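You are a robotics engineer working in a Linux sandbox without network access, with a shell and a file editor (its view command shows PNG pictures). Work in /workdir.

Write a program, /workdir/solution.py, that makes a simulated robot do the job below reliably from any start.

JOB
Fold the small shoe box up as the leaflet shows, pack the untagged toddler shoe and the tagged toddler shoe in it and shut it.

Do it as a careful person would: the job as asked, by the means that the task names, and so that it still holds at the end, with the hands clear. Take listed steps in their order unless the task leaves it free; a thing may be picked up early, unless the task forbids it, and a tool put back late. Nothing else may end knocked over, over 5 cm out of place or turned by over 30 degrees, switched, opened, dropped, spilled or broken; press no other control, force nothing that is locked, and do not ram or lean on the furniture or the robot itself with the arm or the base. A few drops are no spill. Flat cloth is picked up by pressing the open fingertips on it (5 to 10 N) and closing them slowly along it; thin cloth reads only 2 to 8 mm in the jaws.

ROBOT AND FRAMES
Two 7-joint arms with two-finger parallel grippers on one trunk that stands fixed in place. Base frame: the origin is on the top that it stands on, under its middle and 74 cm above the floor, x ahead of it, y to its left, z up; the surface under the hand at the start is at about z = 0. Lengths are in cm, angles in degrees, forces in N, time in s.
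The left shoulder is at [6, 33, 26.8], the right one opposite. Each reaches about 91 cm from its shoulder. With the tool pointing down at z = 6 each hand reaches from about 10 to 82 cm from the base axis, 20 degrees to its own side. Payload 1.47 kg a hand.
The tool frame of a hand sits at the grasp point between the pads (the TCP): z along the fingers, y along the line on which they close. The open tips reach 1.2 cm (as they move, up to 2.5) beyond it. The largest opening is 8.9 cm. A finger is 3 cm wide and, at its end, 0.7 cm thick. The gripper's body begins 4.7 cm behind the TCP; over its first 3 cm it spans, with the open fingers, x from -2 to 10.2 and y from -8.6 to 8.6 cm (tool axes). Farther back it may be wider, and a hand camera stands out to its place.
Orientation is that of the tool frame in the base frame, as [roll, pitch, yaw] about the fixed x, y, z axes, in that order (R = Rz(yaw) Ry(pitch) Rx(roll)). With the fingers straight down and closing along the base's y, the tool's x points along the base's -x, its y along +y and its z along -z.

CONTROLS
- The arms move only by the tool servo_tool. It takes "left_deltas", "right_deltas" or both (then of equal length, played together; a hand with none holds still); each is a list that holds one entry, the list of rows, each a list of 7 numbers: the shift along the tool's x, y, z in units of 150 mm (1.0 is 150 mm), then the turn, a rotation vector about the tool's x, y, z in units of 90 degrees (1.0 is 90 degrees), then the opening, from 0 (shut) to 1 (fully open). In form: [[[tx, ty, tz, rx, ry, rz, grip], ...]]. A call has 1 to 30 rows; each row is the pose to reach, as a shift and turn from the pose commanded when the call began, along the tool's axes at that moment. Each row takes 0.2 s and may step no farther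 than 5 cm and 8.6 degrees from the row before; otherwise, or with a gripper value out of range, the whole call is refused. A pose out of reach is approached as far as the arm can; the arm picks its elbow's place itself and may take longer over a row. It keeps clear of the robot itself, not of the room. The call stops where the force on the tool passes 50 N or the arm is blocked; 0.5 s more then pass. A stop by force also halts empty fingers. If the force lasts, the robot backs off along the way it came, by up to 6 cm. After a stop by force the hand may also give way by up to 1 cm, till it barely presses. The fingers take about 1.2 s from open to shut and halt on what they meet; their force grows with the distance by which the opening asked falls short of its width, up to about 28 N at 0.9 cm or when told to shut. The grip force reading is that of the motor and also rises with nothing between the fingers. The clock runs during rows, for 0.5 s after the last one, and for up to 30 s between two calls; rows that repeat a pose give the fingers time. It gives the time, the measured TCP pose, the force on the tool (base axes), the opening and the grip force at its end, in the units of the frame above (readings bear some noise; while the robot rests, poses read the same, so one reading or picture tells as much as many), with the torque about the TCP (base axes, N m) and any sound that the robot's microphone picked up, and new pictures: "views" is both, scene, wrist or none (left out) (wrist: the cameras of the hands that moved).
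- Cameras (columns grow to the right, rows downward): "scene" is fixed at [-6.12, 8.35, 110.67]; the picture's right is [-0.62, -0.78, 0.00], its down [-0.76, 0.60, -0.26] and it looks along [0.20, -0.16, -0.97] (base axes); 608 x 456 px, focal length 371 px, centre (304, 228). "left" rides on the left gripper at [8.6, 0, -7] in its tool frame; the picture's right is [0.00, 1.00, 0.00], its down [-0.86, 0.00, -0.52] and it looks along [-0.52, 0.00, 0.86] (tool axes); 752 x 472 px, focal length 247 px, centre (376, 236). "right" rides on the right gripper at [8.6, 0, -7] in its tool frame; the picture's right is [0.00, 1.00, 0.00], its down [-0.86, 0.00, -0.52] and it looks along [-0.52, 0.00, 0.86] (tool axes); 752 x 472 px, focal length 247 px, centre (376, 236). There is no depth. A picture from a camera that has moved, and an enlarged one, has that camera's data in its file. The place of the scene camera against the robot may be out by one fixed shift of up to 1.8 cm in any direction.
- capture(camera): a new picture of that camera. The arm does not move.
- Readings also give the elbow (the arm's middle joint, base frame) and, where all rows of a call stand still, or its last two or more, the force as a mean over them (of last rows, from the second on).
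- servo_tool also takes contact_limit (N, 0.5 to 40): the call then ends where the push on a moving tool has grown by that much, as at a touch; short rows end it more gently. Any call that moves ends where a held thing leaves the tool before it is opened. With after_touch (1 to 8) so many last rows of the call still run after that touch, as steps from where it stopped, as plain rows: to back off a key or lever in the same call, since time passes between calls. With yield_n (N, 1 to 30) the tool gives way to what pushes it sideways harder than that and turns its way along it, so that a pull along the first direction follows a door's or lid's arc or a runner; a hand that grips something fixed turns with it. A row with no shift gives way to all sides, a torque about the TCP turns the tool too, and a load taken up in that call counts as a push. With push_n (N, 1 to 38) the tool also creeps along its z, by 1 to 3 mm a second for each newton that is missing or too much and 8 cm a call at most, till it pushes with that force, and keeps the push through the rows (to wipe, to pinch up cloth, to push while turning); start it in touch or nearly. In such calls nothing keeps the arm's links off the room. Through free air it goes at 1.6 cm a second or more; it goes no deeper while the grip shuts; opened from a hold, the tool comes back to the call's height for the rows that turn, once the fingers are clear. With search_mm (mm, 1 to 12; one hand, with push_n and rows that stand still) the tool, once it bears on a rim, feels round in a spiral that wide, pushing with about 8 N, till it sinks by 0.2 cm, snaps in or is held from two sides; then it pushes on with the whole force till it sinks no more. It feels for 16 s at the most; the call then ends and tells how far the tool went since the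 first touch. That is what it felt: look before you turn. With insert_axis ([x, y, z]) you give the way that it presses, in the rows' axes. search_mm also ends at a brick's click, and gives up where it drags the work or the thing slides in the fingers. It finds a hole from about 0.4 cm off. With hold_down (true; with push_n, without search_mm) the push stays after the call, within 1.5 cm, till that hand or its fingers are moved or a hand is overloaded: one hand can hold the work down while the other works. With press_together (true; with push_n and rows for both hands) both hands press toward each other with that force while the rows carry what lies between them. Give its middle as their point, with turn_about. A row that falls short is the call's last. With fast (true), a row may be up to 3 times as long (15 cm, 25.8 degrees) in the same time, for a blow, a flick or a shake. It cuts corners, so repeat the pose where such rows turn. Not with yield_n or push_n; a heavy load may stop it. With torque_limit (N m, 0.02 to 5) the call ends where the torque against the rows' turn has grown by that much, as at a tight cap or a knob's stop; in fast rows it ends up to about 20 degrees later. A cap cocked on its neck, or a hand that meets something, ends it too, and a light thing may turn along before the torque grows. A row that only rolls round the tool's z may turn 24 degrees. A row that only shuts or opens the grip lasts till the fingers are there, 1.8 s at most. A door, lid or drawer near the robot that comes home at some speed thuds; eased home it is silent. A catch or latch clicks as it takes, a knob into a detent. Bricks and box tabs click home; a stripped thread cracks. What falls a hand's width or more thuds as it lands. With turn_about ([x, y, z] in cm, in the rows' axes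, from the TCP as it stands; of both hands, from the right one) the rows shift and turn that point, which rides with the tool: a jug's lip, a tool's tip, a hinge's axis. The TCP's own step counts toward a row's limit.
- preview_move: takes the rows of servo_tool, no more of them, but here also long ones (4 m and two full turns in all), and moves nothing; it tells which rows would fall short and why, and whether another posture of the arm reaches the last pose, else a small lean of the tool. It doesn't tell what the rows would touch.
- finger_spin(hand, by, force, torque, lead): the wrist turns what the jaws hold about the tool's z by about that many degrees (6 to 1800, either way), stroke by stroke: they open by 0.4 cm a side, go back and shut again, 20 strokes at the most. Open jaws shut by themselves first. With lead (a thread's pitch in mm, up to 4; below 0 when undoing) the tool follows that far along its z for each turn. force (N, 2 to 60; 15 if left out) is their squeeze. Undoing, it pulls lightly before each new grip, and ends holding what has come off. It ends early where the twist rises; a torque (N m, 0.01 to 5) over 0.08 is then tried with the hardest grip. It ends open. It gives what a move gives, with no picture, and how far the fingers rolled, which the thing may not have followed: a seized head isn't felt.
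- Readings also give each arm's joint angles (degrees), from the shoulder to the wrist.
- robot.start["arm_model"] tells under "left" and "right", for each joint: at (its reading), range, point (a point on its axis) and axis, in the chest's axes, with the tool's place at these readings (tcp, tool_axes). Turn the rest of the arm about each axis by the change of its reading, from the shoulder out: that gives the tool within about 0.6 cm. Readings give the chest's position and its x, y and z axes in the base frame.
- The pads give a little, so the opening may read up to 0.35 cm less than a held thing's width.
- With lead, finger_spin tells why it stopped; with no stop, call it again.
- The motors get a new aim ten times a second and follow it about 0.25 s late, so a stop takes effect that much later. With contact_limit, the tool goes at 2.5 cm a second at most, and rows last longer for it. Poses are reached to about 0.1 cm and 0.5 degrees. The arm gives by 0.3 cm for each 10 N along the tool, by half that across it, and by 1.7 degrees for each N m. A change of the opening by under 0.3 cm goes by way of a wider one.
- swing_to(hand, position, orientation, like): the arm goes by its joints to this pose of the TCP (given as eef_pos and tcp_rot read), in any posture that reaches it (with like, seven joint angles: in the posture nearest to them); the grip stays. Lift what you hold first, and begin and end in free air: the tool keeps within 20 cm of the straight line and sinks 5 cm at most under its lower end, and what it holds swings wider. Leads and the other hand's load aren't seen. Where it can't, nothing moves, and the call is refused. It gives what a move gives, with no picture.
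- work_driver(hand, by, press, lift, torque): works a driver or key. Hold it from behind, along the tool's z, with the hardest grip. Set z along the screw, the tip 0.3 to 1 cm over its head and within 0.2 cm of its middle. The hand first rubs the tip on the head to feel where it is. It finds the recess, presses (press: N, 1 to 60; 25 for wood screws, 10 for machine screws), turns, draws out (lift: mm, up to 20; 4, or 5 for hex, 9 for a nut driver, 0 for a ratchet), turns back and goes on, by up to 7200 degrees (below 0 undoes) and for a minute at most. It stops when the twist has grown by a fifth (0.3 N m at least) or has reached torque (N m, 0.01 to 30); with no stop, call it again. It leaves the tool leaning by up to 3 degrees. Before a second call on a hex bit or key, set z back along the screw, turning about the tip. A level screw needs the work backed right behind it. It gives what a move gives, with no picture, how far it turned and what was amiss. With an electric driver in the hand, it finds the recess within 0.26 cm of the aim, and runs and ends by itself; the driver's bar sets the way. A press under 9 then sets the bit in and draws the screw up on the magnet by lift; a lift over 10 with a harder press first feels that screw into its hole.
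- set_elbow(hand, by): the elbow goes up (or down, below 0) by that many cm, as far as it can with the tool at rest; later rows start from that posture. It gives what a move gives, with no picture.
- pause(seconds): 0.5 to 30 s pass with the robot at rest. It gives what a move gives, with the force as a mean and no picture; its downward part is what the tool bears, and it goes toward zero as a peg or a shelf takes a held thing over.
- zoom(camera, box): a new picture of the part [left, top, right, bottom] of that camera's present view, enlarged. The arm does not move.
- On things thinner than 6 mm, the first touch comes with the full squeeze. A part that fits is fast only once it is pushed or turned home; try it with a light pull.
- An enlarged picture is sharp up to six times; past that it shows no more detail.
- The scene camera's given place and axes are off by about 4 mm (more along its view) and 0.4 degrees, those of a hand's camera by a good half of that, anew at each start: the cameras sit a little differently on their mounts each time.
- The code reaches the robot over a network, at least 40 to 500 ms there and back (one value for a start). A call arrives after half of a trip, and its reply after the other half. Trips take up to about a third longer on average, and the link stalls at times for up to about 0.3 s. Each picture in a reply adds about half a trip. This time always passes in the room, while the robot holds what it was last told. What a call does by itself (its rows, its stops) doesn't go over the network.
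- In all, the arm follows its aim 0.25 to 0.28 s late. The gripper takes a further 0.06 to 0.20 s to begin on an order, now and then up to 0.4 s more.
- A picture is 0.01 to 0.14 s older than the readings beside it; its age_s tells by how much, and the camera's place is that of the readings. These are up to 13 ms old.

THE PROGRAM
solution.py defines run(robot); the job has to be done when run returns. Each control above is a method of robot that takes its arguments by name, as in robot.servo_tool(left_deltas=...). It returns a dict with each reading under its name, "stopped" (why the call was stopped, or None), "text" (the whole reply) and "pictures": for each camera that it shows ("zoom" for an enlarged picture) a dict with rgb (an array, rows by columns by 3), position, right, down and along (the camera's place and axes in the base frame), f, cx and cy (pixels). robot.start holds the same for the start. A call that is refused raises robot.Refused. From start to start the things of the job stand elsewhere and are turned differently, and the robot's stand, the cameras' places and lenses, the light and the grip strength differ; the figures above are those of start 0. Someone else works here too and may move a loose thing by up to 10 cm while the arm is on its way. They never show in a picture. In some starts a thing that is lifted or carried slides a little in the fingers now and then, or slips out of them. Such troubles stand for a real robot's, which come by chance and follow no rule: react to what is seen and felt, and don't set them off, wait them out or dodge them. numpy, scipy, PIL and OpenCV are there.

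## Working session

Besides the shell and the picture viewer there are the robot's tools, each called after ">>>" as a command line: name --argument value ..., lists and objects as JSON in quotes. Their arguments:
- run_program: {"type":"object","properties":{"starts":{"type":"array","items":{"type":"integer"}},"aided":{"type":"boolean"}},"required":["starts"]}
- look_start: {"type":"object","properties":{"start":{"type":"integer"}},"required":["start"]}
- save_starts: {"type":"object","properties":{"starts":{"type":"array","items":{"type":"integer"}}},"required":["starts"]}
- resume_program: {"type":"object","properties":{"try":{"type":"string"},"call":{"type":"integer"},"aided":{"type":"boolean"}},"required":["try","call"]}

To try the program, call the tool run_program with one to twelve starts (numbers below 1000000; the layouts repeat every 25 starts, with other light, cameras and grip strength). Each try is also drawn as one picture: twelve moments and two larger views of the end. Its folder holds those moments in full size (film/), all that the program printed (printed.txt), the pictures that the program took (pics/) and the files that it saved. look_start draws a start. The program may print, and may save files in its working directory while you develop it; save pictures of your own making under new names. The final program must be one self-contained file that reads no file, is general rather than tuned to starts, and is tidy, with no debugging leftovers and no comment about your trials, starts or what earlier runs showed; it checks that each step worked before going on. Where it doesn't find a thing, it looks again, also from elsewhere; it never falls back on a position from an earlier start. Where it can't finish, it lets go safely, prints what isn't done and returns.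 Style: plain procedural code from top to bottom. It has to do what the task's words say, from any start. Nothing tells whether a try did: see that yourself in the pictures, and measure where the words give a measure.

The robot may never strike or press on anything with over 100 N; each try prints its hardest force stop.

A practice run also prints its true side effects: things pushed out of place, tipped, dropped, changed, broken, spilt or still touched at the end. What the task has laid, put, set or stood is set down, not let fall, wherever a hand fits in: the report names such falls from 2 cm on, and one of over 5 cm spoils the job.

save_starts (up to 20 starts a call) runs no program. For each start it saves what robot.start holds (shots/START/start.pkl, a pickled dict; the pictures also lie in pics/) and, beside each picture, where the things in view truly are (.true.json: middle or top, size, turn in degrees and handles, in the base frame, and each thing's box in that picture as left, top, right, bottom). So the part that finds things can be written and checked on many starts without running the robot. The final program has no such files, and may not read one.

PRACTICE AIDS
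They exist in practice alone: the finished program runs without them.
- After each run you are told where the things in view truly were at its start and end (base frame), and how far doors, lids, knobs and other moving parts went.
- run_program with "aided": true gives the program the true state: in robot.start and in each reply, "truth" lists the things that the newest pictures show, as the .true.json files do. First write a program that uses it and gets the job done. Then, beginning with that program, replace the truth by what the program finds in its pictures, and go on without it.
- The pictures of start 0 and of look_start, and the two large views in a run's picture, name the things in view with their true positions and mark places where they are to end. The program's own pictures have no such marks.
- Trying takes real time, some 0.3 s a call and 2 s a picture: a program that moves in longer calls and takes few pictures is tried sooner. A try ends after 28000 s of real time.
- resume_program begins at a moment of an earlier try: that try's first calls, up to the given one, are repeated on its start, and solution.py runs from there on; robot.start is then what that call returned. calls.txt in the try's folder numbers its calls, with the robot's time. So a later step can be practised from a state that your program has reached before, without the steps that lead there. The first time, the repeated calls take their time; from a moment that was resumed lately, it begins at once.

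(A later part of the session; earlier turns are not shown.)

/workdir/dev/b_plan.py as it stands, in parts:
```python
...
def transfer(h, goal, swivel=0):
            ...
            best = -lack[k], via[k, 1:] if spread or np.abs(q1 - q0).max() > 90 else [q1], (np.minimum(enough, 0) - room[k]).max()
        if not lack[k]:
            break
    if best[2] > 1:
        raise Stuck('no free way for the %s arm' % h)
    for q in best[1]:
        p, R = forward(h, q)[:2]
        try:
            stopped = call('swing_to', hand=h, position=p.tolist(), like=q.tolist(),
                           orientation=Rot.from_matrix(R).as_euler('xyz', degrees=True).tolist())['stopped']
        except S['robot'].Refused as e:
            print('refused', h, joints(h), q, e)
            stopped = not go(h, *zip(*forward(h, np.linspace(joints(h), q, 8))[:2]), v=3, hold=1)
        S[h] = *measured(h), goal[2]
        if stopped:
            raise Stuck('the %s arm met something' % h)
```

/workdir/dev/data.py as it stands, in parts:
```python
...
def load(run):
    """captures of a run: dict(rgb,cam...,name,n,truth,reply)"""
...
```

```bash
cd /workdir/dev; cat c_steps.py
```

```text
# ---------------------------------------------------------------- hand poses in the box frame

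def lowest(R):
    """The lowest corner of the shut fingertips."""
    return A(-1.5 * np.sign(round(R[2, 0], 3)), -.7 * np.sign(round(R[2, 1], 3)), TIP)


def press_options(away, *spots):
    """Shut fingertips holding the card down at spots (u, v, lean of the hand away from the work)."""
    d, out = A(*away, 0), []
    for u, v, lean in spots:
        for x in (d, np.cross(Z, d), -np.cross(Z, d)):
            R = frame(-Z * cos(lean) - d * sin(lean), x)
            q = pose((u, v, 0), R, 0, lowest(R))
            out.append((q, [raised(q), q]))
    return out


def edge_options(crease, way, length):
    """The narrow side of the upright fingers against a flap's edge, r from its crease and z high."""
    out = []
    for roll in (1, -1):
        def at(r, z, R=frame(-Z, roll * A(*way, 0)), on=A(-1.5 * roll, 0, TIP)):
            return pose(A(*crease, z) + A(*way, 0) * r, R, 0, on)
        out.append((at, [at(length + .8, 10), at(length + .8, 0), at(-4.3, .8), at(0, 10)]))
    return out


def ear_pose(s, a, R, z=1.6):
    r = np.interp(a, (40, 90, 110, 150), (4.3, 3, 3, 3.8))
    n = A(s * sin(a), -cos(a), 0)
    return pose(A(7.8 * s, -5.65, z) + r * A(s * cos(a), sin(a), 0) + n * (.1 + abs(n[0]) + 1.5 * abs(n[1])), R)


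def ear_options(s):
    out = []
    for R in [frame((-s * sin(12), 0, -cos(12)), x) for x in (Y, -Y)]:
        start = pose((11.8 * s, -12.2, 1.6), R)
        out.append((R, [raised(start), start, ear_pose(s, 90, R), ear_pose(s, 180, R)]))
    return out


def front_holds(s, short=0):
    """Jaws on the half of the front wall away from side s, keeping it so far short of upright."""
    R = rot(X, short) @ frame((s * sin(20), 0, -cos(20)), -s * X)
    q = pose((-3.2 * s, -7.3, 3.1), R, .85)
    return [(pose((-3.2 * s, -5.65 - 2.2 * sin(short), 2.2), R), [raised(q, 6), q])]


def flap_pose(s, R, a, g=0):
    return pose((s * (8 + 6.7 * cos(a)), -1.5, 3 + 6.7 * sin(a) + a / 400), R, g)


def flap_options(s):
    return [(flap_pose(s, R, 0), [raised(q, 6), q, flap_pose(s, R, 78), raised(flap_pose(s, R, 45), 8)])
            for R in [frame(-Z, -Y), frame(-Z, Y)][:1 + (s > 0)] for q in [raised(flap_pose(s, R, 0, .7), .8)]]


def prop_pose(s, a, R, clear=0):
    """The fingertips on the upper edge of a back ear, with the back wall raised by a."""
    return pose(A(7.75 * s, 5.7, .09) + rot(X, a) @ A(1.5 * clear * s, 5.7 + clear, 2), R, 0, A(1.5, 0, TIP))


def prop_options(s):
    return [(R, [raised(prop_pose(s, 0, R, 1.5), 7), *[prop_pose(s, a, R) for a in (0, 45, 90)]])
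            for out, front in ((8, 0), (0, 15)) for R in [frame((-s * sin(out), sin(front), -1), -Y)]]


def jaw_pose(s, u, z, gap, lean=0):
    """Jaws across a side wall and leaning to the front, the low corner of the inner fingertip at u, z."""
    R = frame((-s * sin(lean), sin(26), -cos(26)), -Y)
    return pose((s * u, .5, z), R, gap / OPEN, A(1.5, s * (gap / 2 + .35), tip(gap / OPEN)))


ROLL = ((18.5, 14, 8.8, 10), (18.5, 6, 8.8, 10), (15, 5.2, 8.8, 10), (13, 6.5, 8.8, 10), (10.6, 7.7, 8.8, 13), (8.5, 8, 8.8, 18), (7.2, 7.6, 8.8, 22),
        (6.6, 7.3, 3.8, 22), (4.5, 6.7, 3.8, 22), (4.5, 5, 3.6, 12), (4.8, 3, 3.2, 4), (5.1, 1.6, 3, 0))


def roll_options(s):
    return [(s, [jaw_pose(s, *ROLL[k]) for k in (0, 1, 6, 11)])]


def first_roll_options(s):
    q, keys = front_handle(4 * s, s)
    return [(q, keys + roll_options(s)[0][1])]


def front_handle(u, s):
    """Jaws over the front wall; they close from beside it, since it may lean out."""
    R = frame(-Z, s * X)
    q = pose((u, -7.3, 3.3), R, 1)
    return pose((u, -5.7, 3.3), R), [raised(q, 6), q]


def wing_handles(s):
    return [(pose((7.25 * s, 18.3 - lean / 25, 1.3), R), [raised(q, 7), q]) for lean in (20, -20) for x in (Y, -Y)
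            for R in [frame((0, -sin(lean), -cos(lean)), x)] for q in [pose((7.1 * s, 18.3 - lean / 25, 1.3), R, .35)]]


def side_handles(s, leans=(15, 25)):
    """Jaws over a finished side wall."""
    return [(pose((7.75 * s, -2, 3), R), [raised(q, 6), q]) for lean in leans
            for R in [frame((0, sin(lean), -cos(lean)), -Y)] for q in [pose((7.75 * s, -2, 3), R, .45)]]


def shoe_grips():
    """Jaws across the heel half of a shoe, in a frame whose first axis runs from its toe to its heel."""
    return [pose((2.5, 0, 3.1), frame((-sin(lean), 0, -cos(lean)), x), .38) for lean in (0, 18, -18, 33, -35) for x in (X, -X)]


def packing_pose(q, heel, v, z, roll):
    """The hand that holds a shoe by the grip q over the floor of the box, rolled away from the lid."""
    B = rot(X, roll) @ rot(Z, 90 - 90 * heel)
    return A(0, v, .2 + z + 2 * sin(roll)) + B @ q[0], B @ q[1], 0


def packing_options(q, first):
    path = (((-8, 16, 8), (-3, 9, 10), (-.5, 2.5, 12), (2.9, .8, 15), (3, 0, 15)) if first else
            ((-8, 16, 8), (-3, 9, 10), (-2, 5.5, 5), (-2, .8, 2), (-2, 0, 2)))
    return [((q, keys), [(*k[:2], .5) for k in keys[::2]]) for heel in (1, -1) for keys in [[packing_pose(q, heel, *k) for k in path]]]


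def lid_point(a, along, down=0):
    """A point fixed to the lid, which stands at a from the table behind the box."""
    return A(0, 6.2, 6.5) + rot(X, a) @ A(0, along, down)


def comb_pose(point, lean, x, edge):
    """Half open jaws leaning back by lean, with the rear (edge 1) or the front edge of their tips at a point."""
    return pose(point, frame((0, -sin(lean), -cos(lean)), x * Y), .5, A(1.5 * edge * x, 0, tip(.5)))


def lid_pose(x, a, lean=15, r=5.5, clear=0):
    return comb_pose(lid_point(a, r, -.1 - clear), lean, x, -1)


def lid_options():
    return [(x, [raised(q, 9), q, lid_pose(x, 110), lid_pose(x, 156)]) for x in (1, -1) for q in [comb_pose(A(0, 13.5, 11), 15, x, -1)]]


def guide_pose(x, v, z):
    return comb_pose(A(0, v, z), -25, x, 1)


def guide_options():
    return [(x, [guide_pose(x, *k) for k in ((-9, 14), (-9.5, 5.3), (-6.3, 14), (-4.4, 8.2))]) for x in (1, -1)]


def wing_pose(s, R, u):
    return pose(lid_point(S['fold']['back'] + S['fold']['lid'], 6.6, 4) + s * u * X, R, 0, A(1.5 * np.sign(R[2, 0]), 0, TIP))


def wing_options(s):
    return [(R, [raised(wing_pose(s, R, 12), 5), wing_pose(s, R, 11), wing_pose(s, R, 5.5)])
            for x in (X, -X) for R in [frame((-s * sin(35), 0, -cos(35)), x)]]


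FRONT_HANDLES = [front_handle(u, s) for u in (-4, 0, 4) for s in (1, -1)]
RIM_HANDLES = [(pose((u, -5.7, 5), R), [raised(q, 8), q]) for u in (-3.5, 3.5) for x in (X, -X)
               for R in [frame((0, sin(10), -cos(10)), x)] for q in [pose((u, -6.1, 5), R, .26)]]


# ---------------------------------------------------------------- basic moves

def way_balls(way, places=None):
    h, _, keys, swivel = way
    P, R = placed(S['place'][None] if places is None else places, A(*[q[0] for q in keys]), A(*[q[1] for q in keys]))
    return reach(h, P, R, max(q[2] for q in keys), swivel)[2].reshape(-1, len(RADII), 3)


def park(h, balls):
    """Take an idle arm out of the way of the other one, whose body will pass through these spheres."""
    now = body(h, joints(h))
    if apart(now, balls).min() > 6:
        return
    spots = [(SHOULDER[h] * (1, 1, 0) + r * out + z * Z, frame(-Z, out)) for z in (38, 50) for r in (24, 34)
             for a in range(-100, 101, 25) for out in [A(cos(a), sin(a), 0)]]
    m, _, there = reach(h, A(*[q[0] for q in spots]), A(*[q[1] for q in spots]), 1, 0)
    score = np.minimum(np.minimum(m, 3), apart(there[:, None], balls).min(1) / 3) - norm(there - now).mean((1, 2)) / 100
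    transfer(h, (*spots[np.argmax(score)], S[h][2]))


def approach(way):
    h, what, keys, swivel = way
    transfer(h, world(keys[0]), swivel)
    go(h, world(keys[0]), hold=1, sync=True)
    return h, what


def bear_down(h, push=None):
    push = push or (12 if width(h) > .1 else 20)
    for _ in range(4):
        missing = push - force(h)[2]
        if missing > 3:
            go(h, (S[h][0] - missing / 30 * Z,), v=.25, hold=2)


def press(way):
    if way[2][0][2]:
        h, q = pinch(way)
    else:
        h, q = approach(way)
        go(h, world(raised(q, .8)), hold=1, sync=True)
        go(h, world(q), v=.25, hold=2)
    bear_down(h)


def unpress(h):
    if width(h) > .12:
        S[h] = *measured(h), 0
        grip(h, .3)
    lift(h, 3)
    lift(h, 7)


def catch_edge(way, outward, length):
    """Set the finger against a flat flap's edge. Gives the radius at which it bears firmly enough to lift it."""
    h, local = approach(way)

    def at(r, z):
        return world(local(r, z))
    go(h, at(length + .8, .6), hold=1, sync=True)
    go(h, at(length + .6, .2), v=.2, hold=1, sync=True)
    for r in length - .5 - .35 * np.arange(4):
        for low in (-.06, 0, .04):
            if go(h, at(r + .9, low + .04), at(r + .5, low), at(r, low), at(r, .45), v=.15, hold=3):
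                break
            go(h, at(r + 1.1, .2), v=.3, hold=1, sync=True)
            bear_down(other(h))
        push = force(h) @ rot(Z, S['place'][2]) @ A(*outward, 0)
        if push > 2.5:
            break
        go(h, at(r + .9, .4), at(r + .6, 0), v=.4)
    return h, at, r + (push - 5.5) / 15


def fold_over(how, outward, length, top, r=4.3):
    """Fold a flat flap right over, so that it springs back to about upright."""
    press(how['aid'])
    h, at, edge = catch_edge(how['work'], outward, length)

    def arc(r, a):
        return at(r * cos(a), r * sin(a))
    bear_down(other(h))
    go(h, *[arc(edge + a / 250, a) for a in range(10, 46, 5)], v=.25, hold=2)
    go(h, at(length + .8, .75 * length), at(length + .8, .3), at(length + .4, .15), v=1.5, hold=1)
    go(h, at(length - .4, .15), at(.92 * length - .45, .17 * length), at(.86 * length - .3, .3 * length), v=.25, hold=1)
    go(h, *[arc(r, a) for a in np.linspace(42, top, 13)], v=.8, hold=16)
    go(h, arc(r, top - 20), arc(r + .3, 110), arc(r + 1.5, top - 90), at(2 + (top < 150) * 3, 9), v=1.5, hold=1, sync=True)
    unpress(other(h))


def sweep_ear(how, s, top=172):
    pinch(how['aid'])
    h, R = approach(how['work'])
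    go(h, world(how['work'][2][1]), v=2, hold=1, sync=True)
    go(h, *[world(ear_pose(s, a, R)) for a in range(-20, 91, 10)], v=.8, hold=1)
    go(h, *[world(ear_pose(s, a, R)) for a in np.linspace(100, top, 8)], v=.8, hold=6)
    go(h, *[world(ear_pose(s, a, R)) for a in (150, 130, 110, 90, 70)], world(raised(ear_pose(s, 70, R))), v=1.5, hold=1, sync=True)
    unpress(other(h))


def raise_flap(how, s):
    """Take a side flap by its upright inner wall and swing the outer wall up; it springs back to half open."""
    pinch(how['aid'])
    h, q = pinch(how['work'])
    go(h, *[world(flap_pose(s, q[1], a)) for a in range(0, 79, 6)], v=.5, hold=8)
    go(h, *[world(flap_pose(s, q[1], a)) for a in (65, 55, 45)], v=.8, hold=1)
    grip(h, .6)
    lift(h, 8)
    unpress(other(h))


def raise_back(how, s):
    b, q = pinch(how['work'])
    h, R = approach(how['aid'])
    go(h, world(prop_pose(s, 0, R, 1.5)), v=1.5, hold=1)
    go(h, world((prop_pose(s, 0, R)[0] + 1.2 * Y, R, 0)), world(prop_pose(s, 0, R)), v=.4, hold=1)
    for part in ((10, 20, 30), (40, 50, 60), (70, 80, 90)):
        go(h, *[world(prop_pose(s, a, R)) for a in part], v=.4, hold=1)
    go(h, world((prop_pose(s, 90, R)[0] - 1.1 * Y, R, 0)), v=.3, hold=2)
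    bear_down(h, 14); rep('down', h, 'scene ' + b)
    grip(b, .35)
    lift(b, 7)


def roll_wall(way, s):
    """Roll the inner wall over the ears, close the jaws on it and press the tabs home with the palm."""
    h, clicks = way[0], S['clicks']
    approach((h, s, roll_options(s)[0][1], way[3]))

    def at(*k):
        return world(jaw_pose(s, *k))
    go(h, at(*ROLL[1]), v=2, hold=1)
    go(h, *[at(*k) for k in ROLL[2:7]], v=.6, hold=1)
    go(h, *[at(*k) for k in ROLL[7:9]], v=.4, hold=2)
    go(h, *[at(*k) for k in ROLL[9:]], v=.5, hold=1)
    go(h, at(7.25, 1.3, .5), v=.2, hold=4)
    for z in np.arange(.5, -1, -.3):
        go(h, at(7.25, z, .5), v=.15, hold=2)
        if force(h)[2] > (20 if S['clicks'] > clicks + 1 else 30):
            break
    rep('pressed %.1f clicks %d' % (z, S['clicks'] - clicks), h, 'scene ' + h)
    go(h, at(7.25, 1.1, .5), at(6.4, 1.5, 2.2), v=.3, hold=2)
    go(h, (S[h][0] - 8 * S[h][1][:, 2],), v=2, hold=1)
    unpress(other(h))
    return S['clicks'] > clicks


def push_wing(how, s):
    h, R = approach(how['work'])
    go(h, world(wing_pose(s, R, 11)), v=2, hold=1)
    go(h, world(wing_pose(s, R, 5.3)), v=.6, hold=3); rep('wing', h, 'scene left right')
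    go(h, world(wing_pose(s, R, 11)), world(how['work'][2][0]), v=1.5, hold=1)


def shut_lid(how):
    """One hand drives the lid. The other first keeps the box from sliding, then guides the tuck flap in."""
    g, y = approach(how['aid'])
    C = 'scene left right'
    go(g, world(guide_pose(y, -8, 5.3)), v=2)
    go(g, world(guide_pose(y, -6.1, 5.3)), v=.4, hold=1)
    h, x = approach(how['work'])
    go(h, world(how['work'][2][1]), v=2, hold=1)
    go(h, *[world(lid_pose(x, a)) for a in range(70, 101, 10)], v=.6, hold=5); rep('100', h, C)
    go(h, *[world(lid_pose(x, a)) for a in range(110, 131, 10)], v=.4, hold=5); rep('130', h, C)
    go(g, *[world(guide_pose(y, *k)) for k in ((-10, 5.3), (-12, 11), (-11, 15.5))], v=1.5)
    go(h, world(lid_pose(x, 143)), v=.3, hold=5); rep('143', h, C)
    go(g, world(guide_pose(y, -6.8, 14.5)), v=1.5)
    go(g, *[world(guide_pose(y, *k)) for k in ((-6.4, 11.3), (-5.3, 9.9), (-4, 9.2))], v=.4, hold=5); rep('bent', g, C)
    go(h, world(lid_pose(x, 148)), v=.2, hold=2); rep('148', h, C)
    go(g, world(guide_pose(y, -4.4, 8.4)), v=.3, hold=2); rep('low', g, C)
    go(h, world(lid_pose(x, 157)), v=.2, hold=2); rep('157 ' + sound(), h, C)
    go(g, world(guide_pose(y, -7, 8.6)), v=.5); rep('free', h, C)
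    go(g, world(guide_pose(y, -14, 14)), v=2, hold=1)
    for a in (165, 172, 177, 180, 183, 186):
        go(h, world(lid_pose(x, a, 0, 7)), v=.3, w=4, hold=3); rep('%d ' % a + sound(), h, 'scene ' + h)
        if force(h)[2] > 7:
            break
    go(h, (S[h][0] + 3 * Z,), v=.4)
    lift(h, 7)


def legs(start, ends, n=15):
    """Straight ways of the box from one place to others."""
    d = np.c_[ends[:, :2] - start[:2], wrap(ends[:, 2] - start[2])]
    return start + d[:, None] * np.linspace(0, 1, n)[:, None]


def drag_room(options, start, ends):
    """Margin of dragging the box from start to each of the ends, and the way of the hand for it."""
    path = legs(start, ends).reshape(-1, 3)
    card = card_room(path, card_points(S['fold'])).reshape(len(ends), -1)
    limit = card.min(1) - min(card[0, 0] - 1, 0)
    best, how = np.full(len(ends), -99.), np.empty(len(ends), object)
    for h in HANDS:
        for q, keys in options:
            P, R = placed(path, q[0][None], q[1][None])
            for swivel in (0, -30, 30):
                m = np.minimum(limit, path_room(h, P.reshape(len(ends), -1, 3), R.reshape(len(ends), -1, 3, 3), keys[0][2], swivel)[0])
                up = m > best
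                best[up], how[up] = m[up], dict(work=(h, q, keys, swivel))
    return best, how


def pinch(way):
    h, q = approach(way)
    go(h, world(way[2][1]), v=2, hold=1)
    go(h, world((q[0] + (way[2][1][0] - q[0]) / 4, q[1], .2)), v=.2, hold=1)
    go(h, world(q), hold=3)
    return h, q


def drag(way, end):
    park(other(way[0]), way_balls(way, legs(S['place'], end[None], 4)[0]))
    h, q = pinch(way)
    go(h, *[world(q, place) for place in legs(S['place'], end[None])[0]], v=1.5, w=4, hold=1)
    S['place'] = end
    grip(h, min(.35, way[2][1][2]))
    lift(h, 7)


def route(steps, handles):
    """Drags that take the box to where the first of the steps can be done, and as many after it as may be."""
    room = card_room(PLACES, steps[0][0])
    places = PLACES[room > min(0, room.max() - .5)]
    m = judge(steps[0], places)[0]
    k = np.argsort(-m - np.arange(len(m)) % 7 * .01)[:400]
    k = k[m[k] >= min(0, m.max() - .3)]
    places, m = places[k], np.minimum(m[k], 2)
    later, going = 0, m
    for step in steps[1:]:
        going = np.clip(judge(step, places)[0], 0, np.maximum(going, 0))
        later = later + going / 4
    room, drags = drag_room(handles, S['place'], places)
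    score = np.minimum(m, room + .5) + later * (room > 0) - np.abs(np.diff(legs(S['place'], places, 2), axis=1))[:, 0] @ (.01, .01, .002)
    k = np.argmax(score)
    best = min(m[k], room[k] + .5), [(drags[k], places[k])]
    if best[0] < min(.7, m.max() - .3):
        stops = PLACES[card_room(PLACES, card_points(S['fold'])) > 0]
        stops = stops[::len(stops) // 400 + 1]
        first, drags = drag_room(handles, S['place'], stops)
        k = np.argsort(-first)[:max(20, (first > .5).sum())]
        stops, first, drags = stops[k], first[k], drags[k]
        for k in np.argsort(-m - later)[:100:7]:
            second, more = drag_room(handles, places[k], stops)
            both = np.minimum(np.minimum(first, second) + .5, m[k])
            j = np.argmax(both)
            if both[j] > best[0] + .2:
                best = both[j], [(drags[j], stops[j]), (more[j], places[k])]
    return best


def arrange(steps, handles):
    """The ways of the two hands for the first of the steps, after moving the box if there is no room."""
    for _ in range(4):
        m, how = judge(steps[0], S['place'][None])
        if m[0] > .5:
            break
        margin, drags = route(steps, handles)
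        print('route %.1f > %.1f' % (m[0], margin), [d[1] for d in drags])
        if margin < m[0] + .5:
            break
        drag(drags[0][0]['work'], drags[0][1])
        look()
    else:
        m, how = judge(steps[0], S['place'][None])
    if m[0] < -1.5:
        raise Stuck('no room to work on the box')
    print('margin', m, *[(w[0], w[3]) for w in how[0].values() if w])
    for way in filter(None, how[0].values()):
        park(other(way[0]), way_balls(way))
    return how[0]
```

```bash
cd /workdir/dev; for f in d_seq.py z_debug.py e30.py e33.py e34.py off.py data.py m2.sh o.sh; do echo "#### $f"; cat $f; done; cat ../mont.py ../lg.py
```

```text
#### d_seq.py


def stages():
    """(name, fold when done, step, what to do)"""
    F = {'front': 84}
    out = [('front', 76, lambda: (card_points(F, {'front': 150}), edge_options((-3, -5.7), (0, -1), 6.3), press_options((0, 1), (-3, 16, 15))),
            lambda how: fold_over(how, (0, -1), 6.3, 154))]
    for s in (1, -1):
        out.append((('front ear', s), 80, lambda s=s: (card_points(F), ear_options(s), front_holds(s, 5)), lambda how, s=s: sweep_ear(how, s)))
    for s in (1, -1):
        out.append((('back ear', s), 84, lambda s=s: (card_points(F), edge_options((7.8 * s, 8.3), (s, 0), 5.4), press_options((-s, 0), (-13 * s, 4, 0), (-5 * s, 8.3, 22), (-13 * s, 4, 15))),
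                    lambda how, s=s: fold_over(how, (s, 0), 5.4, 160, 3.8)))
    G = {**F, 'tuck': 70, ('wing', 1): 90, ('wing', -1): 90}
    out.append(('tuck', 55, lambda G=G: (card_points(F, G), edge_options((0, 23.27), (0, 1), 6.1), press_options((0, -1), (0, 13.6, 25), (0, 13.6, 32))),
                lambda how: fold_over(how, (0, 1), 6.1, 130)))
    for s in (1, -1):
        out.append((('wing', s), 88, lambda s=s, G=G: (card_points(F, G), edge_options((7.25 * s, 17.9), (s, 0), 5.7), press_options((-1, 0), (-11, 18.5, 0), (-11, 18.5, 15)) if s > 0 else wing_handles(1)),
                    lambda how, s=s: fold_over(how, (s, 0), 5.7, 164, 3.8)))
    for s in (1, -1):
        H = {**G, ('inner', s): 90}
        out.append((('inner', s), 70, lambda s=s, G=G, H=H: (card_points(G, H), edge_options((14.7 * s, -2.3), (s, 0), 6.65), front_holds(s)), lambda how, s=s: fold_over(how, (s, 0), 6.65, 160)))
        out.append((('outer', s), 20, lambda s=s, H=H: (card_points(H), flap_options(s), front_holds(s)), lambda how, s=s: raise_flap(how, s)))
        H = {**G, ('inner', s): 45, ('outer', s): 40}
        if s > 0:
            out.append((('top', s), 80, lambda H=H: (card_points(*[{**H, 'back': a, 'lid': b} for a, b in ((0, 0), (15, 0), (45, -23), (90, -23))]), first_roll_options(1), prop_options(-1)), first_side))
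            G = {**G, 'back': 87, 'lid': -25, ('outer', s): 90, ('top', s): 90, ('inner', s): 90}
        else:
            out.append((('top', s), 80, lambda H=H: (card_points(H), roll_options(-1), side_handles(1)), second_side))
    return out


def first_side(how):
    raise_back(how, -1)
    S['fold'].update(back=90, lid=-23)
    roll_wall(how['work'], 1)


def second_side(how):
    press(how['aid'])
    roll_wall(how['work'], -1)
#### z_debug.py


import json
np.set_printoptions(precision=2, suppress=True, linewidth=200)
_call, _go = call, go
KEY = {'front wall': 'front', 'back wall': 'back', 'lid': 'lid', 'tuck flap': 'tuck'}
for _s, _n in ((1, 'right '), (-1, 'left ')):
    for _a, _b in (('front ear',) * 2, ('back ear',) * 2, ('lid wing', 'wing'), ('outer wall', 'outer'), ('wall top', 'top'), ('inner wall', 'inner')): KEY[_n + _a] = _b, _s
ALL = {}; SEEN = {}
def note(r):
    for o in r.get('truth', []) or []:
        k = o['name'].replace('small shoe box ', ''); S['truth'][k] = ALL[k] = o
def sound(): return ' '.join(l for l in S['reply']['text'].split('\n') if 'sound' in l.lower() or 'click' in l)
def truth_room(wall=59):
    T = [ALL[k] for k in ('box leaflet', 'tagged toddler shoe', 'untagged toddler shoe') if k in ALL and k not in S.get('packed', ())]
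    true_room(T + [dict(centre=[54.7, wall - 17.5, 7.3], yaw=-92, size=[18, 14, 14.7])], wall)
def truth_fold():
    S['fold'].update({KEY[k]: o['now'] for k, o in S['truth'].items() if k in KEY})
def call(name, **kw):
    r = _call(name, **kw); S['n'] = S.get('n', 0) + 1; note(r)
    with open('log.jsonl', 'a') as f: f.write(json.dumps({'n': S['n'], 'name': name, 'kw': kw, 'r': {k: v for k, v in r.items() if k not in ('pictures',)}}, default=lambda o: np.asarray(o).tolist()) + '\n')
    return r
def go(h, *path, **kw):
    ok = _go(h, *path, **kw)
    if not ok and 'contact_limit' not in kw:
        r = S['reply']; print('  !', S['n'], h, (r['stopped'] or '')[:90], measured(h)[0], force(h), ' '.join(l[-110:] for l in r['text'].split('\n') if 'out of reach' in l))
    return ok
def init(robot):
    S.update(robot=robot, reply=robot.start, truth={}, n=0, clicks=0, load=None, model=robot.start.get('arm_model') or MODEL); note(robot.start); S.setdefault('fold', {})
    for h in HANDS: S[h] = *measured(h), min(1., width(h) / OPEN) * (width(h) > .3)
def look(cam='scene left right'):
    S['truth'] = {}
    for c in cam.split(): call('capture', camera=c)
    T = S['truth']; c = np.array(T['small shoe box']['centre'], float); num = 0
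    for k, q in (('tuck flap', 23.27j), ('lid', 12.17j), ('back wall', 5.7j), ('front wall', -5.7j), ('left outer wall', -8.05), ('right outer wall', 8.05), ('left wall top', -14.45), ('right wall top', 14.45)):
        if k in T and abs(T[k]['pivot'][2]) < .25: d = T[k]['pivot'] - c; num += complex(d[0], d[1]) * np.conj(q)
    S['place'] = A(*c[:2], np.degrees(np.angle(num)) if num else T['small shoe box']['yaw']); truth_fold(); rep('look', shown=True)
def here(h):
    p, R = measured(h); return rot(Z, S['place'][2]).T @ (p + R[:, 2] * tip(min(1, width(h) / OPEN)) - S['place'] * (1, 1, 0))
def short(k): return ''.join(w[0] for w in k.split()) if k != 'lid' else 'lid'
def rep(tag, h=None, look=None, shown=False):
    s = '%3d %s' % (S['n'], tag)
    if h: s += ' p%s F%s w%.2f' % (here(h).round(2), (force(h) @ rot(Z, S['place'][2])).round(1), width(h))
    if look:
        S['truth'] = {}
        for c in look.split(): call('capture', camera=c)
    if look or shown:
        b = S['truth'].get('small shoe box', {})
        now = {short(k): o['now'] for k, o in sorted(S['truth'].items()) if 'now' in o}; now['box'] = A(*b.get('centre', (0, 0, 0)), b.get('yaw', 0) / 3)
        ch = {k: v for k, v in now.items() if np.abs(v - SEEN.get(k, 0)).max() > (.25 if k == 'box' else 1.5)}; SEEN.update(ch)
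        s += ' ' + ' '.join('box%s %s' % (b.get('centre'), b.get('yaw')) if k == 'box' else '%s=%.0f' % (k, v) for k, v in ch.items())
    print(s.replace('  ', ' '))
def true_room(T, wall):
    def rect(o):
        d = (GRID - o['centre'][:2]) @ rot(Z, o['yaw'])[:2, :2]
        return (np.abs(d) <= A(*o['size'][:2]) / 2).all(-1)
    S['wall'] = wall; set_room([(distances(rect(o)), o['centre'][2] + o['size'][2] / 2) for o in T] + [(60.5 - GRID[..., 0], 200)])
def room10():
    true_room([dict(centre=[48.7, -33.7, 13.3], yaw=-96, size=[42, 19.3, 26.5]), dict(centre=[54.7, 41.5, 11], yaw=-92, size=[18, 14, 7.3]),
               dict(centre=[35.4, 30.7, 2.6], yaw=63, size=[4.6, 11.6, 5.1]), dict(centre=[19.4, -31.1, 2.6], yaw=52, size=[4.6, 11.6, 5.1])], 59)
MODEL = {'left': {'at': [29.89, 9.88, 11.12, 99.28, -2.01, 71.02, -138.5], 'range': [[-175.0, 175.0], [-116.0, 118.0], [-175.0, 175.0], [-3.0, 181.0], [-175.0, 175.0], [-95.0, 178.0], [-175.0, 175.0]], 'point': [[6.0, 33.0, 0.0], [6.0, 33.0, 0.0], [10.36, 30.49, 28.87], [14.26, 27.09, 27.98], [40.58, 4.16, 24.17], [40.58, 4.16, 24.17], [46.27, -0.88, 14.47]], 'axis': [[0.0, 0.0, -1.0], [0.4983, 0.867, 0.0], [-0.1488, 0.0855, -0.9852], [0.6537, 0.756, -0.0331], [-0.7082, 0.6266, 0.3252], [0.6627, 0.7489, 0.0], [0.0, 0.0, 1.0]], 'slides': [False, False, False, False, False, False, False], 'tcp': [46.27, -0.88, -0.51], 'tool_axes': [[-1.0, 0.0, 0.0], [0.0, 1.0, 0.0], [0.0, 0.0, -1.0]]}, 'right': {'at': [-87.65, -14.83, -1.04, 124.34, -0.28, 70.49, 91.44], 'range': [[-175.0, 175.0], [-116.0, 118.0], [-175.0, 175.0], [-3.0, 181.0], [-175.0, 175.0], [-95.0, 178.0], [-175.0, 175.0]], 'point': [[6.0, -33.0, 0.0], [6.0, -33.0, 0.0], [5.69, -25.51, 28.33], [5.81, -30.58, 29.67], [6.64, -65.44, 25.54], [6.64, -65.44, 25.54], [6.83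, -73.04, 15.84]], 'axis': [[0.0, 0.0, 1.0], [0.9992, 0.041, 0.0], [-0.0105, 0.2557, 0.9667], [0.9997, 0.0234, 0.0046], [0.0237, -0.9423, -0.334], [0.9997, 0.0251, 0.0], [0.0, 0.0, -1.0]], 'slides': [False, False, False, False, False, False, False], 'tcp': [6.83, -73.04, 0.86], 'tool_axes': [[-1.0, -0.0001, 0.0], [-0.0001, 1.0, 0.0], [0.0, 0.0, -1.0]]}}
#### e30.py
def val(name):
    F=S['fold']
    if name[0]=='inner': return F.get(name,0)+F.get(('top',name[1]),0)+99*(F.get(('outer',name[1]),0)>20)
    if name[0]=='top': return min(F.get((k,name[1]),0) for k in ('outer','top','inner'))
    return F.get(name,0)
def work(todo):
    for i,(name,least,step,do) in enumerate(todo):
        for attempt in range(2):
            if val(name)>=least: break
            print('>',name,S['n'])
            do(arrange([t[2]() for t in todo[i:i+3]],FRONT_HANDLES)); S['fold'].setdefault(name,least+10); look()
def pack(name,first):
    o=ALL[name]; at=A(*o['centre'][:2],o['yaw']-90); S['packed']=(*S.get('packed',()),name); truth_room()
    picks={h:[(m[0],w) for m,_,w in ways(h,at[None],[(q,[raised((*q[:2],.8),12),(*q[:2],.8)]) for q in shoe_grips()])] for h in HANDS}
    top=max(m for h in HANDS for m,_ in picks[h]); print('pick margin',top)
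    good={h:{} for h in HANDS}
    for h in HANDS:
        for m,w in picks[h]:
            if m>min(1,top-.3): good[h].setdefault(id(w[1]),w)
    how=arrange([(card_points(S['fold']),{h:[o for w in good[h].values() for o in packing_options(w[1],first)] for h in HANDS},[])],FRONT_HANDLES)
    h,(q,path),_,swivel=how['work']; _,_,keys,sw=good[h][id(q)]; print(h,q[1][:,2],q[1][:,0])
    park(other(h),np.r_[way_balls(good[h][id(q)],at[None]),way_balls(how['work'])]); transfer(h,world(keys[0],at),sw); go(h,world(keys[0],at),hold=1,sync=True); f0=force(h)
    go(h,world(keys[1],at),v=2,hold=1); go(h,world((*q[:2],.42),at),v=.2); grip(h,0,3); print('held',width(h))
    S['load']=h; lift(h,18); grip(h,0,5); print('weight',force(h)-f0,width(h)); call('capture',camera=h)
    transfer(h,world(path[0]),swivel)
    for k in path[1:]:
        go(h,world(k),v=1,hold=2,loaded=True)
        if norm(force(h))>2: rep('in',h)
    rep('set',h,'scene '+h); grip(h,(width(h)+.7)/OPEN,3); S['load']=None; rep('open',h,'scene '+h)
    go(h,(S[h][0]-4*S[h][1][:,2],),v=1); go(h,world((*path[1][:2],None)),world((*path[0][:2],None)),v=2,hold=1,sync=True); look()
    o=ALL[name]; print(rot(Z,S['place'][2]).T@(A(*o['centre'])-S['place']*(1,1,0)),wrap(o['yaw']-S['place'][2]),o['tilt'])
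def run(robot):
    init(robot); room10(); F=S['fold']; look()
    work(stages())
    pack('untagged toddler shoe',True); pack('tagged toddler shoe',False)
    T=(card_points(F),tuck_options(),backstops()); nod_lid(arrange([(card_points(F),nod_options(),[]),T],FRONT_HANDLES)); look(); tuck_in(arrange([T],FRONT_HANDLES)); look(); call('pause',seconds=10); look()
#### e33.py
def val(name):
    F=S['fold']
    if name[0]=='inner': return F.get(name,0)+F.get(('top',name[1]),0)+99*(F.get(('outer',name[1]),0)>20)
    if name[0]=='top': return min(F.get((k,name[1]),0) for k in ('outer','top','inner'))
    return F.get(name,0)
def work(todo):
    for i,(name,least,step,do) in enumerate(todo):
        for attempt in range(2):
            if val(name)>=least: break
            print('>',name,S['n'])
            do(arrange([t[2]() for t in todo[i:i+3]],FRONT_HANDLES)); S['fold'].setdefault(name,least+10); look()
def pack(name,first):
    o=ALL[name]; at=A(*o['centre'][:2],o['yaw']-90); S['packed']=(*S.get('packed',()),name); truth_room()
    picks={h:[(m[0],w) for m,_,w in ways(h,at[None],[(q,[raised((*q[:2],.8),12),(*q[:2],.8)]) for q in shoe_grips()])] for h in HANDS}
    top=max(m for h in HANDS for m,_ in picks[h]); print('pick margin',top)
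    good={h:{} for h in HANDS}
    for h in HANDS:
        for m,w in picks[h]:
            if m>min(1,top-.3): good[h].setdefault(id(w[1]),w)
    how=arrange([(card_points(S['fold']),{h:[o for w in good[h].values() for o in packing_options(w[1],first)] for h in HANDS},[])],FRONT_HANDLES)
    h,(q,path),_,swivel=how['work']; _,_,keys,sw=good[h][id(q)]; print(h,q[1][:,2],q[1][:,0])
    park(other(h),np.r_[way_balls(good[h][id(q)],at[None]),way_balls(how['work'])]); transfer(h,world(keys[0],at),sw); go(h,world(keys[0],at),hold=1,sync=True); f0=force(h)
    go(h,world(keys[1],at),v=2,hold=1); go(h,world((*q[:2],.42),at),v=.2); grip(h,0,3); print('held',width(h))
    S['load']=h; lift(h,18); grip(h,0,5); print('weight',force(h)-f0,width(h)); call('capture',camera=h)
    transfer(h,world(path[0]),swivel)
    for k in path[1:]:
        go(h,world(k),v=1,hold=2,loaded=True)
        if norm(force(h))>2: rep('in',h)
    rep('set',h,'scene '+h); grip(h,(width(h)+.7)/OPEN,3); S['load']=None; rep('open',h,'scene '+h)
    go(h,(S[h][0]-4*S[h][1][:,2],),v=1); go(h,world((*path[1][:2],None)),world((*path[0][:2],None)),v=2,hold=1,sync=True); look()
    o=ALL[name]; print(rot(Z,S['place'][2]).T@(A(*o['centre'])-S['place']*(1,1,0)),wrap(o['yaw']-S['place'][2]),o['tilt'])
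def run(robot):
    init(robot); room10(); F=S['fold']; F.update({k:90 for k in PANELS if 'ear' in k[0] or k[0]=='wing'},tuck=65); look()
    work(stages())
    pack('untagged toddler shoe',True); pack('tagged toddler shoe',False)
    T=(card_points(F),lid_options(),guide_options())
    for s in (1,-1):
        if F['wing',s]<91: push_wing(arrange([(card_points(F),wing_options(s),[]),T],RIM_HANDLES),s); look()
    shut_lid(arrange([T],RIM_HANDLES)); look(); call('pause',seconds=10); look()
#### e34.py
import time
def run(robot):
    t0=time.time(); init(robot); S['place']=A(0,0,0)
    S['wall'] = max(49, measured('left')[0][1] + 8)
    set_room([(32 - GRID[..., 0], 27), (60.5 - GRID[..., 0], 200)])
    for h in HANDS:
        if S[h][0][0] > 24:
            lift(h, 38 - S[h][0][2])
    for h, x, y, way in (('left', 32, 30, X), ('right', 26, -10, -X), ('right', 33, -14, X), ('right', 30, -40, X), ('left', 26, 10, -X), ('left', 33, 12, X)):
        transfer(h, (A(x, y, 40), frame(-Z, way), 1))
        call('capture', camera=h)
    print('wall clock', t0, time.time(), 'sim', S['reply']['t'])
#### off.py
import glob,time
WALL={0:49,8:49,12:49,1:59,10:59}
def truth(n):
    T={}
    for f in glob.glob('/workdir/shots/%d/pics/*.true.json'%n):
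        d=json.load(open(f)); d=d if isinstance(d,list) else [v for v in d.values() if isinstance(v,list)][0]
        for o in d: T[o['name'],tuple(o.get('centre',()))]=o
    return list(T.values())
def layout(n,shoes=True):
    T=truth(n); wall=WALL.get(n,69)
    things=[o for o in T if 'size' in o and 'centre' in o and 'goal' not in o['name'] and ('leaflet' in o['name'] or (shoes and 'toddler' in o['name']))]
    if n==0: things.append(dict(centre=[48,-40,13.3],yaw=-90,size=[42,19.3,26.5]))
    things.append(dict(centre=[54.7,wall-17.5,7.3],yaw=-92,size=[18,14,14.7]))
    true_room(things,wall); S['model']=MODEL; S['left']=S['right']=(0,0,0)
    b=[o for o in T if o['name']=='small shoe box'][0]; S['place']=A(*b['centre'][:2],b['yaw'])
NAMES='tip linkL linkR bodyL bodyR body2L body2R block cam bracket wrist flange C f25 f50 f75 elbow upper'.split()
def why(way,place):
    h,_,keys,sw=way; P,R=placed(place[None],A(*[q[0] for q in keys]),A(*[q[1] for q in keys]))
    m,roll,b=reach(h,P,R,max(q[2] for q in keys),sw); b=b[0]; out=[]
    for n,g in (('loose',gap(b,'loose')-RADII),('room',gap(b)-RADII),('obase',(base_gap(b,other(h))-RADII)[:,:14]),('osh',(norm(b-SHOULDER[other(h)]-4*Z)[...,0]-14.5-RADII)[:,:14])):
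        k,j=np.unravel_index(g.argmin(),g.shape)
        if g.min()<2: out.append('%s-%s@%d %.1f'%(n,NAMES[j],k,g.min()))
    D=norm(b[:,12]-SHOULDER[h])[:,0]
    if D.min()<16.5 or D.max()>61.5: out.append('D %.1f %.1f'%(D.min(),D.max()))
    r=np.abs(np.degrees(np.unwrap(roll[0]))).max()
    if r>160: out.append('roll %.0f'%r)
    if S['wall']-12-b[:,16,1].max()<2: out.append('wall')
    return b,out
def explain(how,place):
    b,o=why(how['work'],place); s='%s%d %s'%(how['work'][0][0],how['work'][3],o)
    if how['aid']:
        b2,o2=why(how['aid'],place); d=norm(b[:,1:,None]-b2[-1,1:][None,None])[...,0]-RADII[1:,None]-RADII[1:]; k,i,j=np.unravel_index(d.argmin(),d.shape)
        s+=' | aid%d %s | apart %.1f %s-%s@%d'%(how['aid'][3],o2,d.min(),NAMES[i+1],NAMES[j+1],k)
    return s
def survey(name,step,n):
    pl=PLACES[card_room(PLACES,step[0])>-.5]; m,how=judge(step,pl); k=np.argmax(m)
    print(n,name,len(pl),(m>0).sum(),(m>1).sum(),'best %.1f'%m[k],pl[k],'yaws',np.unique(pl[m>0,2]//30*30).astype(int), explain(how[k],pl[k]) if how[k] and m[k]<1.5 else '')
    return pl,m
#### data.py
import json,glob,cv2,numpy as np
def load(run):
    """captures of a run: dict(rgb,cam...,name,n,truth,reply)"""
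    d=glob.glob('/workdir/runs/%s*'%run)[0]; L=[json.loads(l) for l in open(d+'/log.jsonl')]
    F=sorted(glob.glob(d+'/pics/*.png'),key=lambda f:int(f.split('/')[-1].split('_')[0])); C=[l for l in L if l['name']=='capture']; F=F[len(F)-len(C):]; out=[]
    for l,f in zip(C,F):
        assert f.endswith(l['kw']['camera']+'.png'),(f,l['kw'])
        if l['kw']['camera']=='scene': continue
        p=json.load(open(f[:-3]+'json')); p.update(file=f,name=l['kw']['camera'],n=l['n'],truth=l['r'].get('truth',[])); out.append(p)
    return out,L
def rgb(p): return cv2.imread(p['file'])[...,::-1].copy()
#### m2.sh
#!/bin/bash
cd /workdir/dev; cat a_base.py b_plan.py c_steps.py d_seq.py z_debug.py "$@" > /workdir/solution.py; python3 -m py_compile /workdir/solution.py
#### o.sh
#!/bin/bash
cd /workdir/dev; cat a_base.py b_plan.py c_steps.py d_seq.py z_debug.py off.py "$@" > /tmp/o.py; python3 /tmp/o.py
import sys,glob,cv2,numpy as np
# mont.py [run] name[:x0,y0,x1,y1] ... -> m.png
a=sys.argv[1:]; d=sorted(glob.glob('/workdir/runs/*'))[-1]
if a[0].startswith('@'): d=glob.glob('/workdir/runs/%s_*'%a.pop(0)[1:])[0]
T=[]
for s in a:
    n,*c=s.split(':'); f=n if '/' in n else glob.glob(d+'/**/%s*.png'%n,recursive=True)[0]; im=cv2.imread(f)
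    if c: x0,y0,x1,y1=map(int,c[0].split(',')); im=im[y0:y1,x0:x1]
    k=min(500/im.shape[1],380/im.shape[0]) if len(a)>1 else 1000/im.shape[1]; im=cv2.resize(im,None,fx=k,fy=k,interpolation=cv2.INTER_AREA if k<1 else cv2.INTER_CUBIC)
    cv2.putText(im,n[-14:],(4,14),0,.45,(255,255,0)); T.append(im)
W=max(t.shape[1] for t in T); H=max(t.shape[0] for t in T); n=min(len(T),2 if len(T)<=4 else 3)
M=np.zeros((H*((len(T)+n-1)//n),W*n,3),np.uint8)
for i,t in enumerate(T): M[i//n*H:i//n*H+t.shape[0],i%n*W:i%n*W+t.shape[1]]=t
cv2.imwrite('/workdir/m.png',M)
import json,sys,glob,numpy as np
np.set_printoptions(precision=2,suppress=True,linewidth=200)
d=sorted(glob.glob('/workdir/runs/*'))[-1]
a,b=int(sys.argv[1]),int(sys.argv[2]); hs=sys.argv[3:] or ['left','right']
for l in map(json.loads,open(d+'/log.jsonl')):
    r=l['r']
    if a<=l['n']<=b and 'left_eef_pos' in r:
        print(l['n'],r['t'],''.join(k[0] for k in l['kw'] if 'delt' in k),*[('%s %s F%s w%s'%(r[h+'_eef_pos'],r[h+'_tcp_rot'],r.get(h+'_mean force',r[h+'_wrist_force']),r[h+'_width'])).replace(',','') for h in hs],(r['stopped'] or '')[:30])
```

```bash
cd /workdir; ls runs | tail -15; ls runs/056_start0/pics; cat runs/056_start0/pics/*003*.json | head -40; python3 - <<'E'
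import sys; sys.path.insert(0,'dev')
from data import *
C,L=load('056_start0')
for p in C: print(p['file'].split('/')[-1],p['n'],np.round(p['position'],1),np.round(p['along'],2),[o['name'].replace('small shoe box ','') for o in p['truth']][:40])
print(json.dumps(C[1]['truth'],indent=0)[:3000].replace('\n',' '))
E
```

```text
047_start10
048_start10
049_start10
050_start10
051_start10
052_start10
053_start10
054_start10
055_start10
056_start0
056_start1
056_start3
056_start5
056_start6
056_start8
000_left.json
000_left.png
000_right.json
000_right.png
000_scene.json
000_scene.png
006_left.json
006_left.png
011_right.json
011_right.png
016_right.json
016_right.png
018_right.json
018_right.png
006_left.png 5 [40.6 30.  47. ] [-0.52 -0.   -0.86] ['small shoe box', 'untagged toddler shoe', 'inside', 'tagged toddler shoe', 'heel light', 'packed blue carton', 'cell lid', 'shank', 'cell rest', 'packed blue carton', 'right midsole', 'right toe cushion']
011_right.png 9 [ 17.6 -10.   46.9] [ 0.52  0.   -0.85] ['small shoe box', 'untagged toddler shoe', 'inside', 'tagged toddler shoe', 'packed blue carton', 'back wall', 'lid', 'right back ear', 'left back ear', 'right lid wing', 'left lid wing', 'right outer wall', 'left outer wall', 'packed blue carton', 'right wall top', 'left wall top']
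016_right.png 13 [ 41.7 -14.1  47. ] [-0.52  0.   -0.86] ['small shoe box', 'untagged toddler shoe', 'inside', 'tagged toddler shoe', 'packed blue carton', 'lid', 'right lid wing', 'back wall', 'right back ear', 'tuck flap', 'left lid wing', 'packed blue carton', 'left back ear', 'right outer wall', 'right wall top', 'box leaflet']
018_right.png 15 [ 38.7 -40.1  47. ] [-0.52  0.   -0.86] ['small shoe box', 'untagged toddler shoe', 'inside', 'tagged toddler shoe', 'box leaflet', 'packed blue carton', 'packed blue carton', 'right inner wall', 'right back ear', 'right wall top']
[ { "name": "small shoe box", "centre": [ 17.5, -9.6, 0.1 ], "size": [ 16.1, 11.4, 0.2 ], "yaw": -92.0, "tilt": 0, "foot_top_z": [ 0.0, 0.2 ] }, { "name": "untagged toddler shoe", "centre": [ 7.9, 19.0, 2.6 ], "size": [ 4.6, 11.6, 5.1 ], "yaw": 142.0, "tilt": 0, "foot_top_z": [ 0.0, 5.1 ] }, { "name": "small shoe box inside", "top": [ 17.9, -9.7, 0.2 ], "size": [ 12.2, 8.8 ], "yaw": -92.0 }, { "name": "tagged toddler shoe", "centre": [ 21.3, -38.2, 2.6 ], "size": [ 4.6, 11.6, 5.1 ], "yaw": 142.0, "tilt": 0, "foot_top_z": [ 0.0, 5.1 ] }, { "name": "packed blue carton", "centre": [ 54.7, 31.5, 11.0 ], "size": [ 17.8, 13.4, 7.3 ], "yaw": -92.0, "tilt": 0, "foot_top_z": [ 7.3, 14.6 ] }, { "name": "small shoe box back wall", "centre": [ 26.4, -9.9, 0.1 ], "moves": "turns", "axis": [ -0.03, -1.0, 0.0 ], "pivot": [ 23.2, -9.8, 0.1 ], "now": -0.0, "shut_open": [ 90.0, 0.0 ] }, { "name": "small shoe box lid", "centre": [ 35.2, -10.1, 0.1 ], "moves": "turns", "axis": [ -0.03, -1.0, 0.0 ], "pivot": [ 29.6, -10.0, 0.1 ], "now": -0.0, "shut_open": [ 90.0, 0.0 ] }, { "name": "small shoe box right back ear", "centre": [ 25.9, -20.3, 0.1 ], "handles": [ [ 25.5, -22.2, 0.1 ] ], "moves": "turns", "axis": [ -1.0, 0.03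, 0.0 ], "pivot": [ 26.2, -17.7, 0.1 ], "now": 0.0, "shut_open": [ 90.0, 0.0 ] }, { "name": "small shoe box left back ear", "centre": [ 26.5, 0.5, 0.1 ], "handles": [ [ 26.2, 2.5, 0.1 ] ], "moves": "turns", "axis": [ 1.0, -0.03, 0.0 ], "pivot": [ 26.6, -2.1, 0.1 ], "now": 0.0, "shut_open": [ 90.0, 0.0 ] }, { "name": "small shoe box right lid wing", "centre": [ 35.0, -19.8, 0.1 ], "handles": [ [ 36.1, -22.2, 0.1 ] ], "moves": "turns", "axis": [ -1.0, 0.03, 0.0 ], "pivot": [ 34.9, -17.4, 0.1 ], "now": 0.0, "shut_open": [ 90.0, 0.0 ] }, { "name": "small shoe box left lid wing", "centre": [ 35.5, -0.5, 0.1 ], "handles": [ [ 36.8, 1.9, 0.1 ] ], "moves": "turns", "axis": [ 1.0, -0.03, 0.0 ], "pivot": [ 35.3, -2.9, 0.1 ], "now": 0.0, "shut_open": [ 90.0, 0.0 ] }, { "name": "small shoe box right outer wall", "centre": [ 17.2, -20.9, 0.1 ], "moves": "turns", "axis": [ -1.0, 0.03, 0.0 ], "pivot": [ 17.3, -17.7, 0.1 ], "now": -0.0, "shut_open": [ 90.0, 0.0 ] }, { "name": "small shoe box left outer wall", "centre": [ 17.8, 1.6, 0.1 ], "moves": "turns", "axis": [ 1.0, -0.03, 0.0 ], "pivot": [ 17.7, -1.6, 0.1 ], "now": -0.0, "shut_open": [ 90.0, 0.0 ] }, { "name": "packed blue carton", "centre": [ 54.5, 32.0, 3.7 ], "size": [ 17.8, 13.4, 7.3 ], "yaw": -87.0, "tilt": 0, "foot_top_z": [ 0.0, 7.3 ] }, { "name": "small shoe box right wall top", "centre": [ 17.1, -24.4, 0.1 ], "moves": "turns", "axis": [ -1.0, 0.03, 0.0 ], "pivot": [ 17.1, -24.1, 0.1 ], "now": 0.0, "shut_open": [ 90.0, 0.0 ] }, { "name": "small shoe box left wall top", "centre": [ 17.9, 5.1, 0.1 ], "moves": "turns", "axis": [ 1.0, -0.03, 0.0 ], "pivot": [ 17.9, 4.8, 0.1 ], "now": 0.0, "shut_open": [ 90.0, 0.0 ] } ]cat: 'runs/056_start0/pics/*003*.json': No such file or directory
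```

```bash
cd /workdir; python3 - <<'E'
import sys; sys.path.insert(0,'dev')
from data import *
C,L=load('056_start3')
ims=[cv2.imread(p['file']) for p in C]
M=np.vstack([np.hstack(ims[i:i+2]) for i in (0,2,4)])
cv2.imwrite('m.png',M)
E
```

```text
(no output)
```

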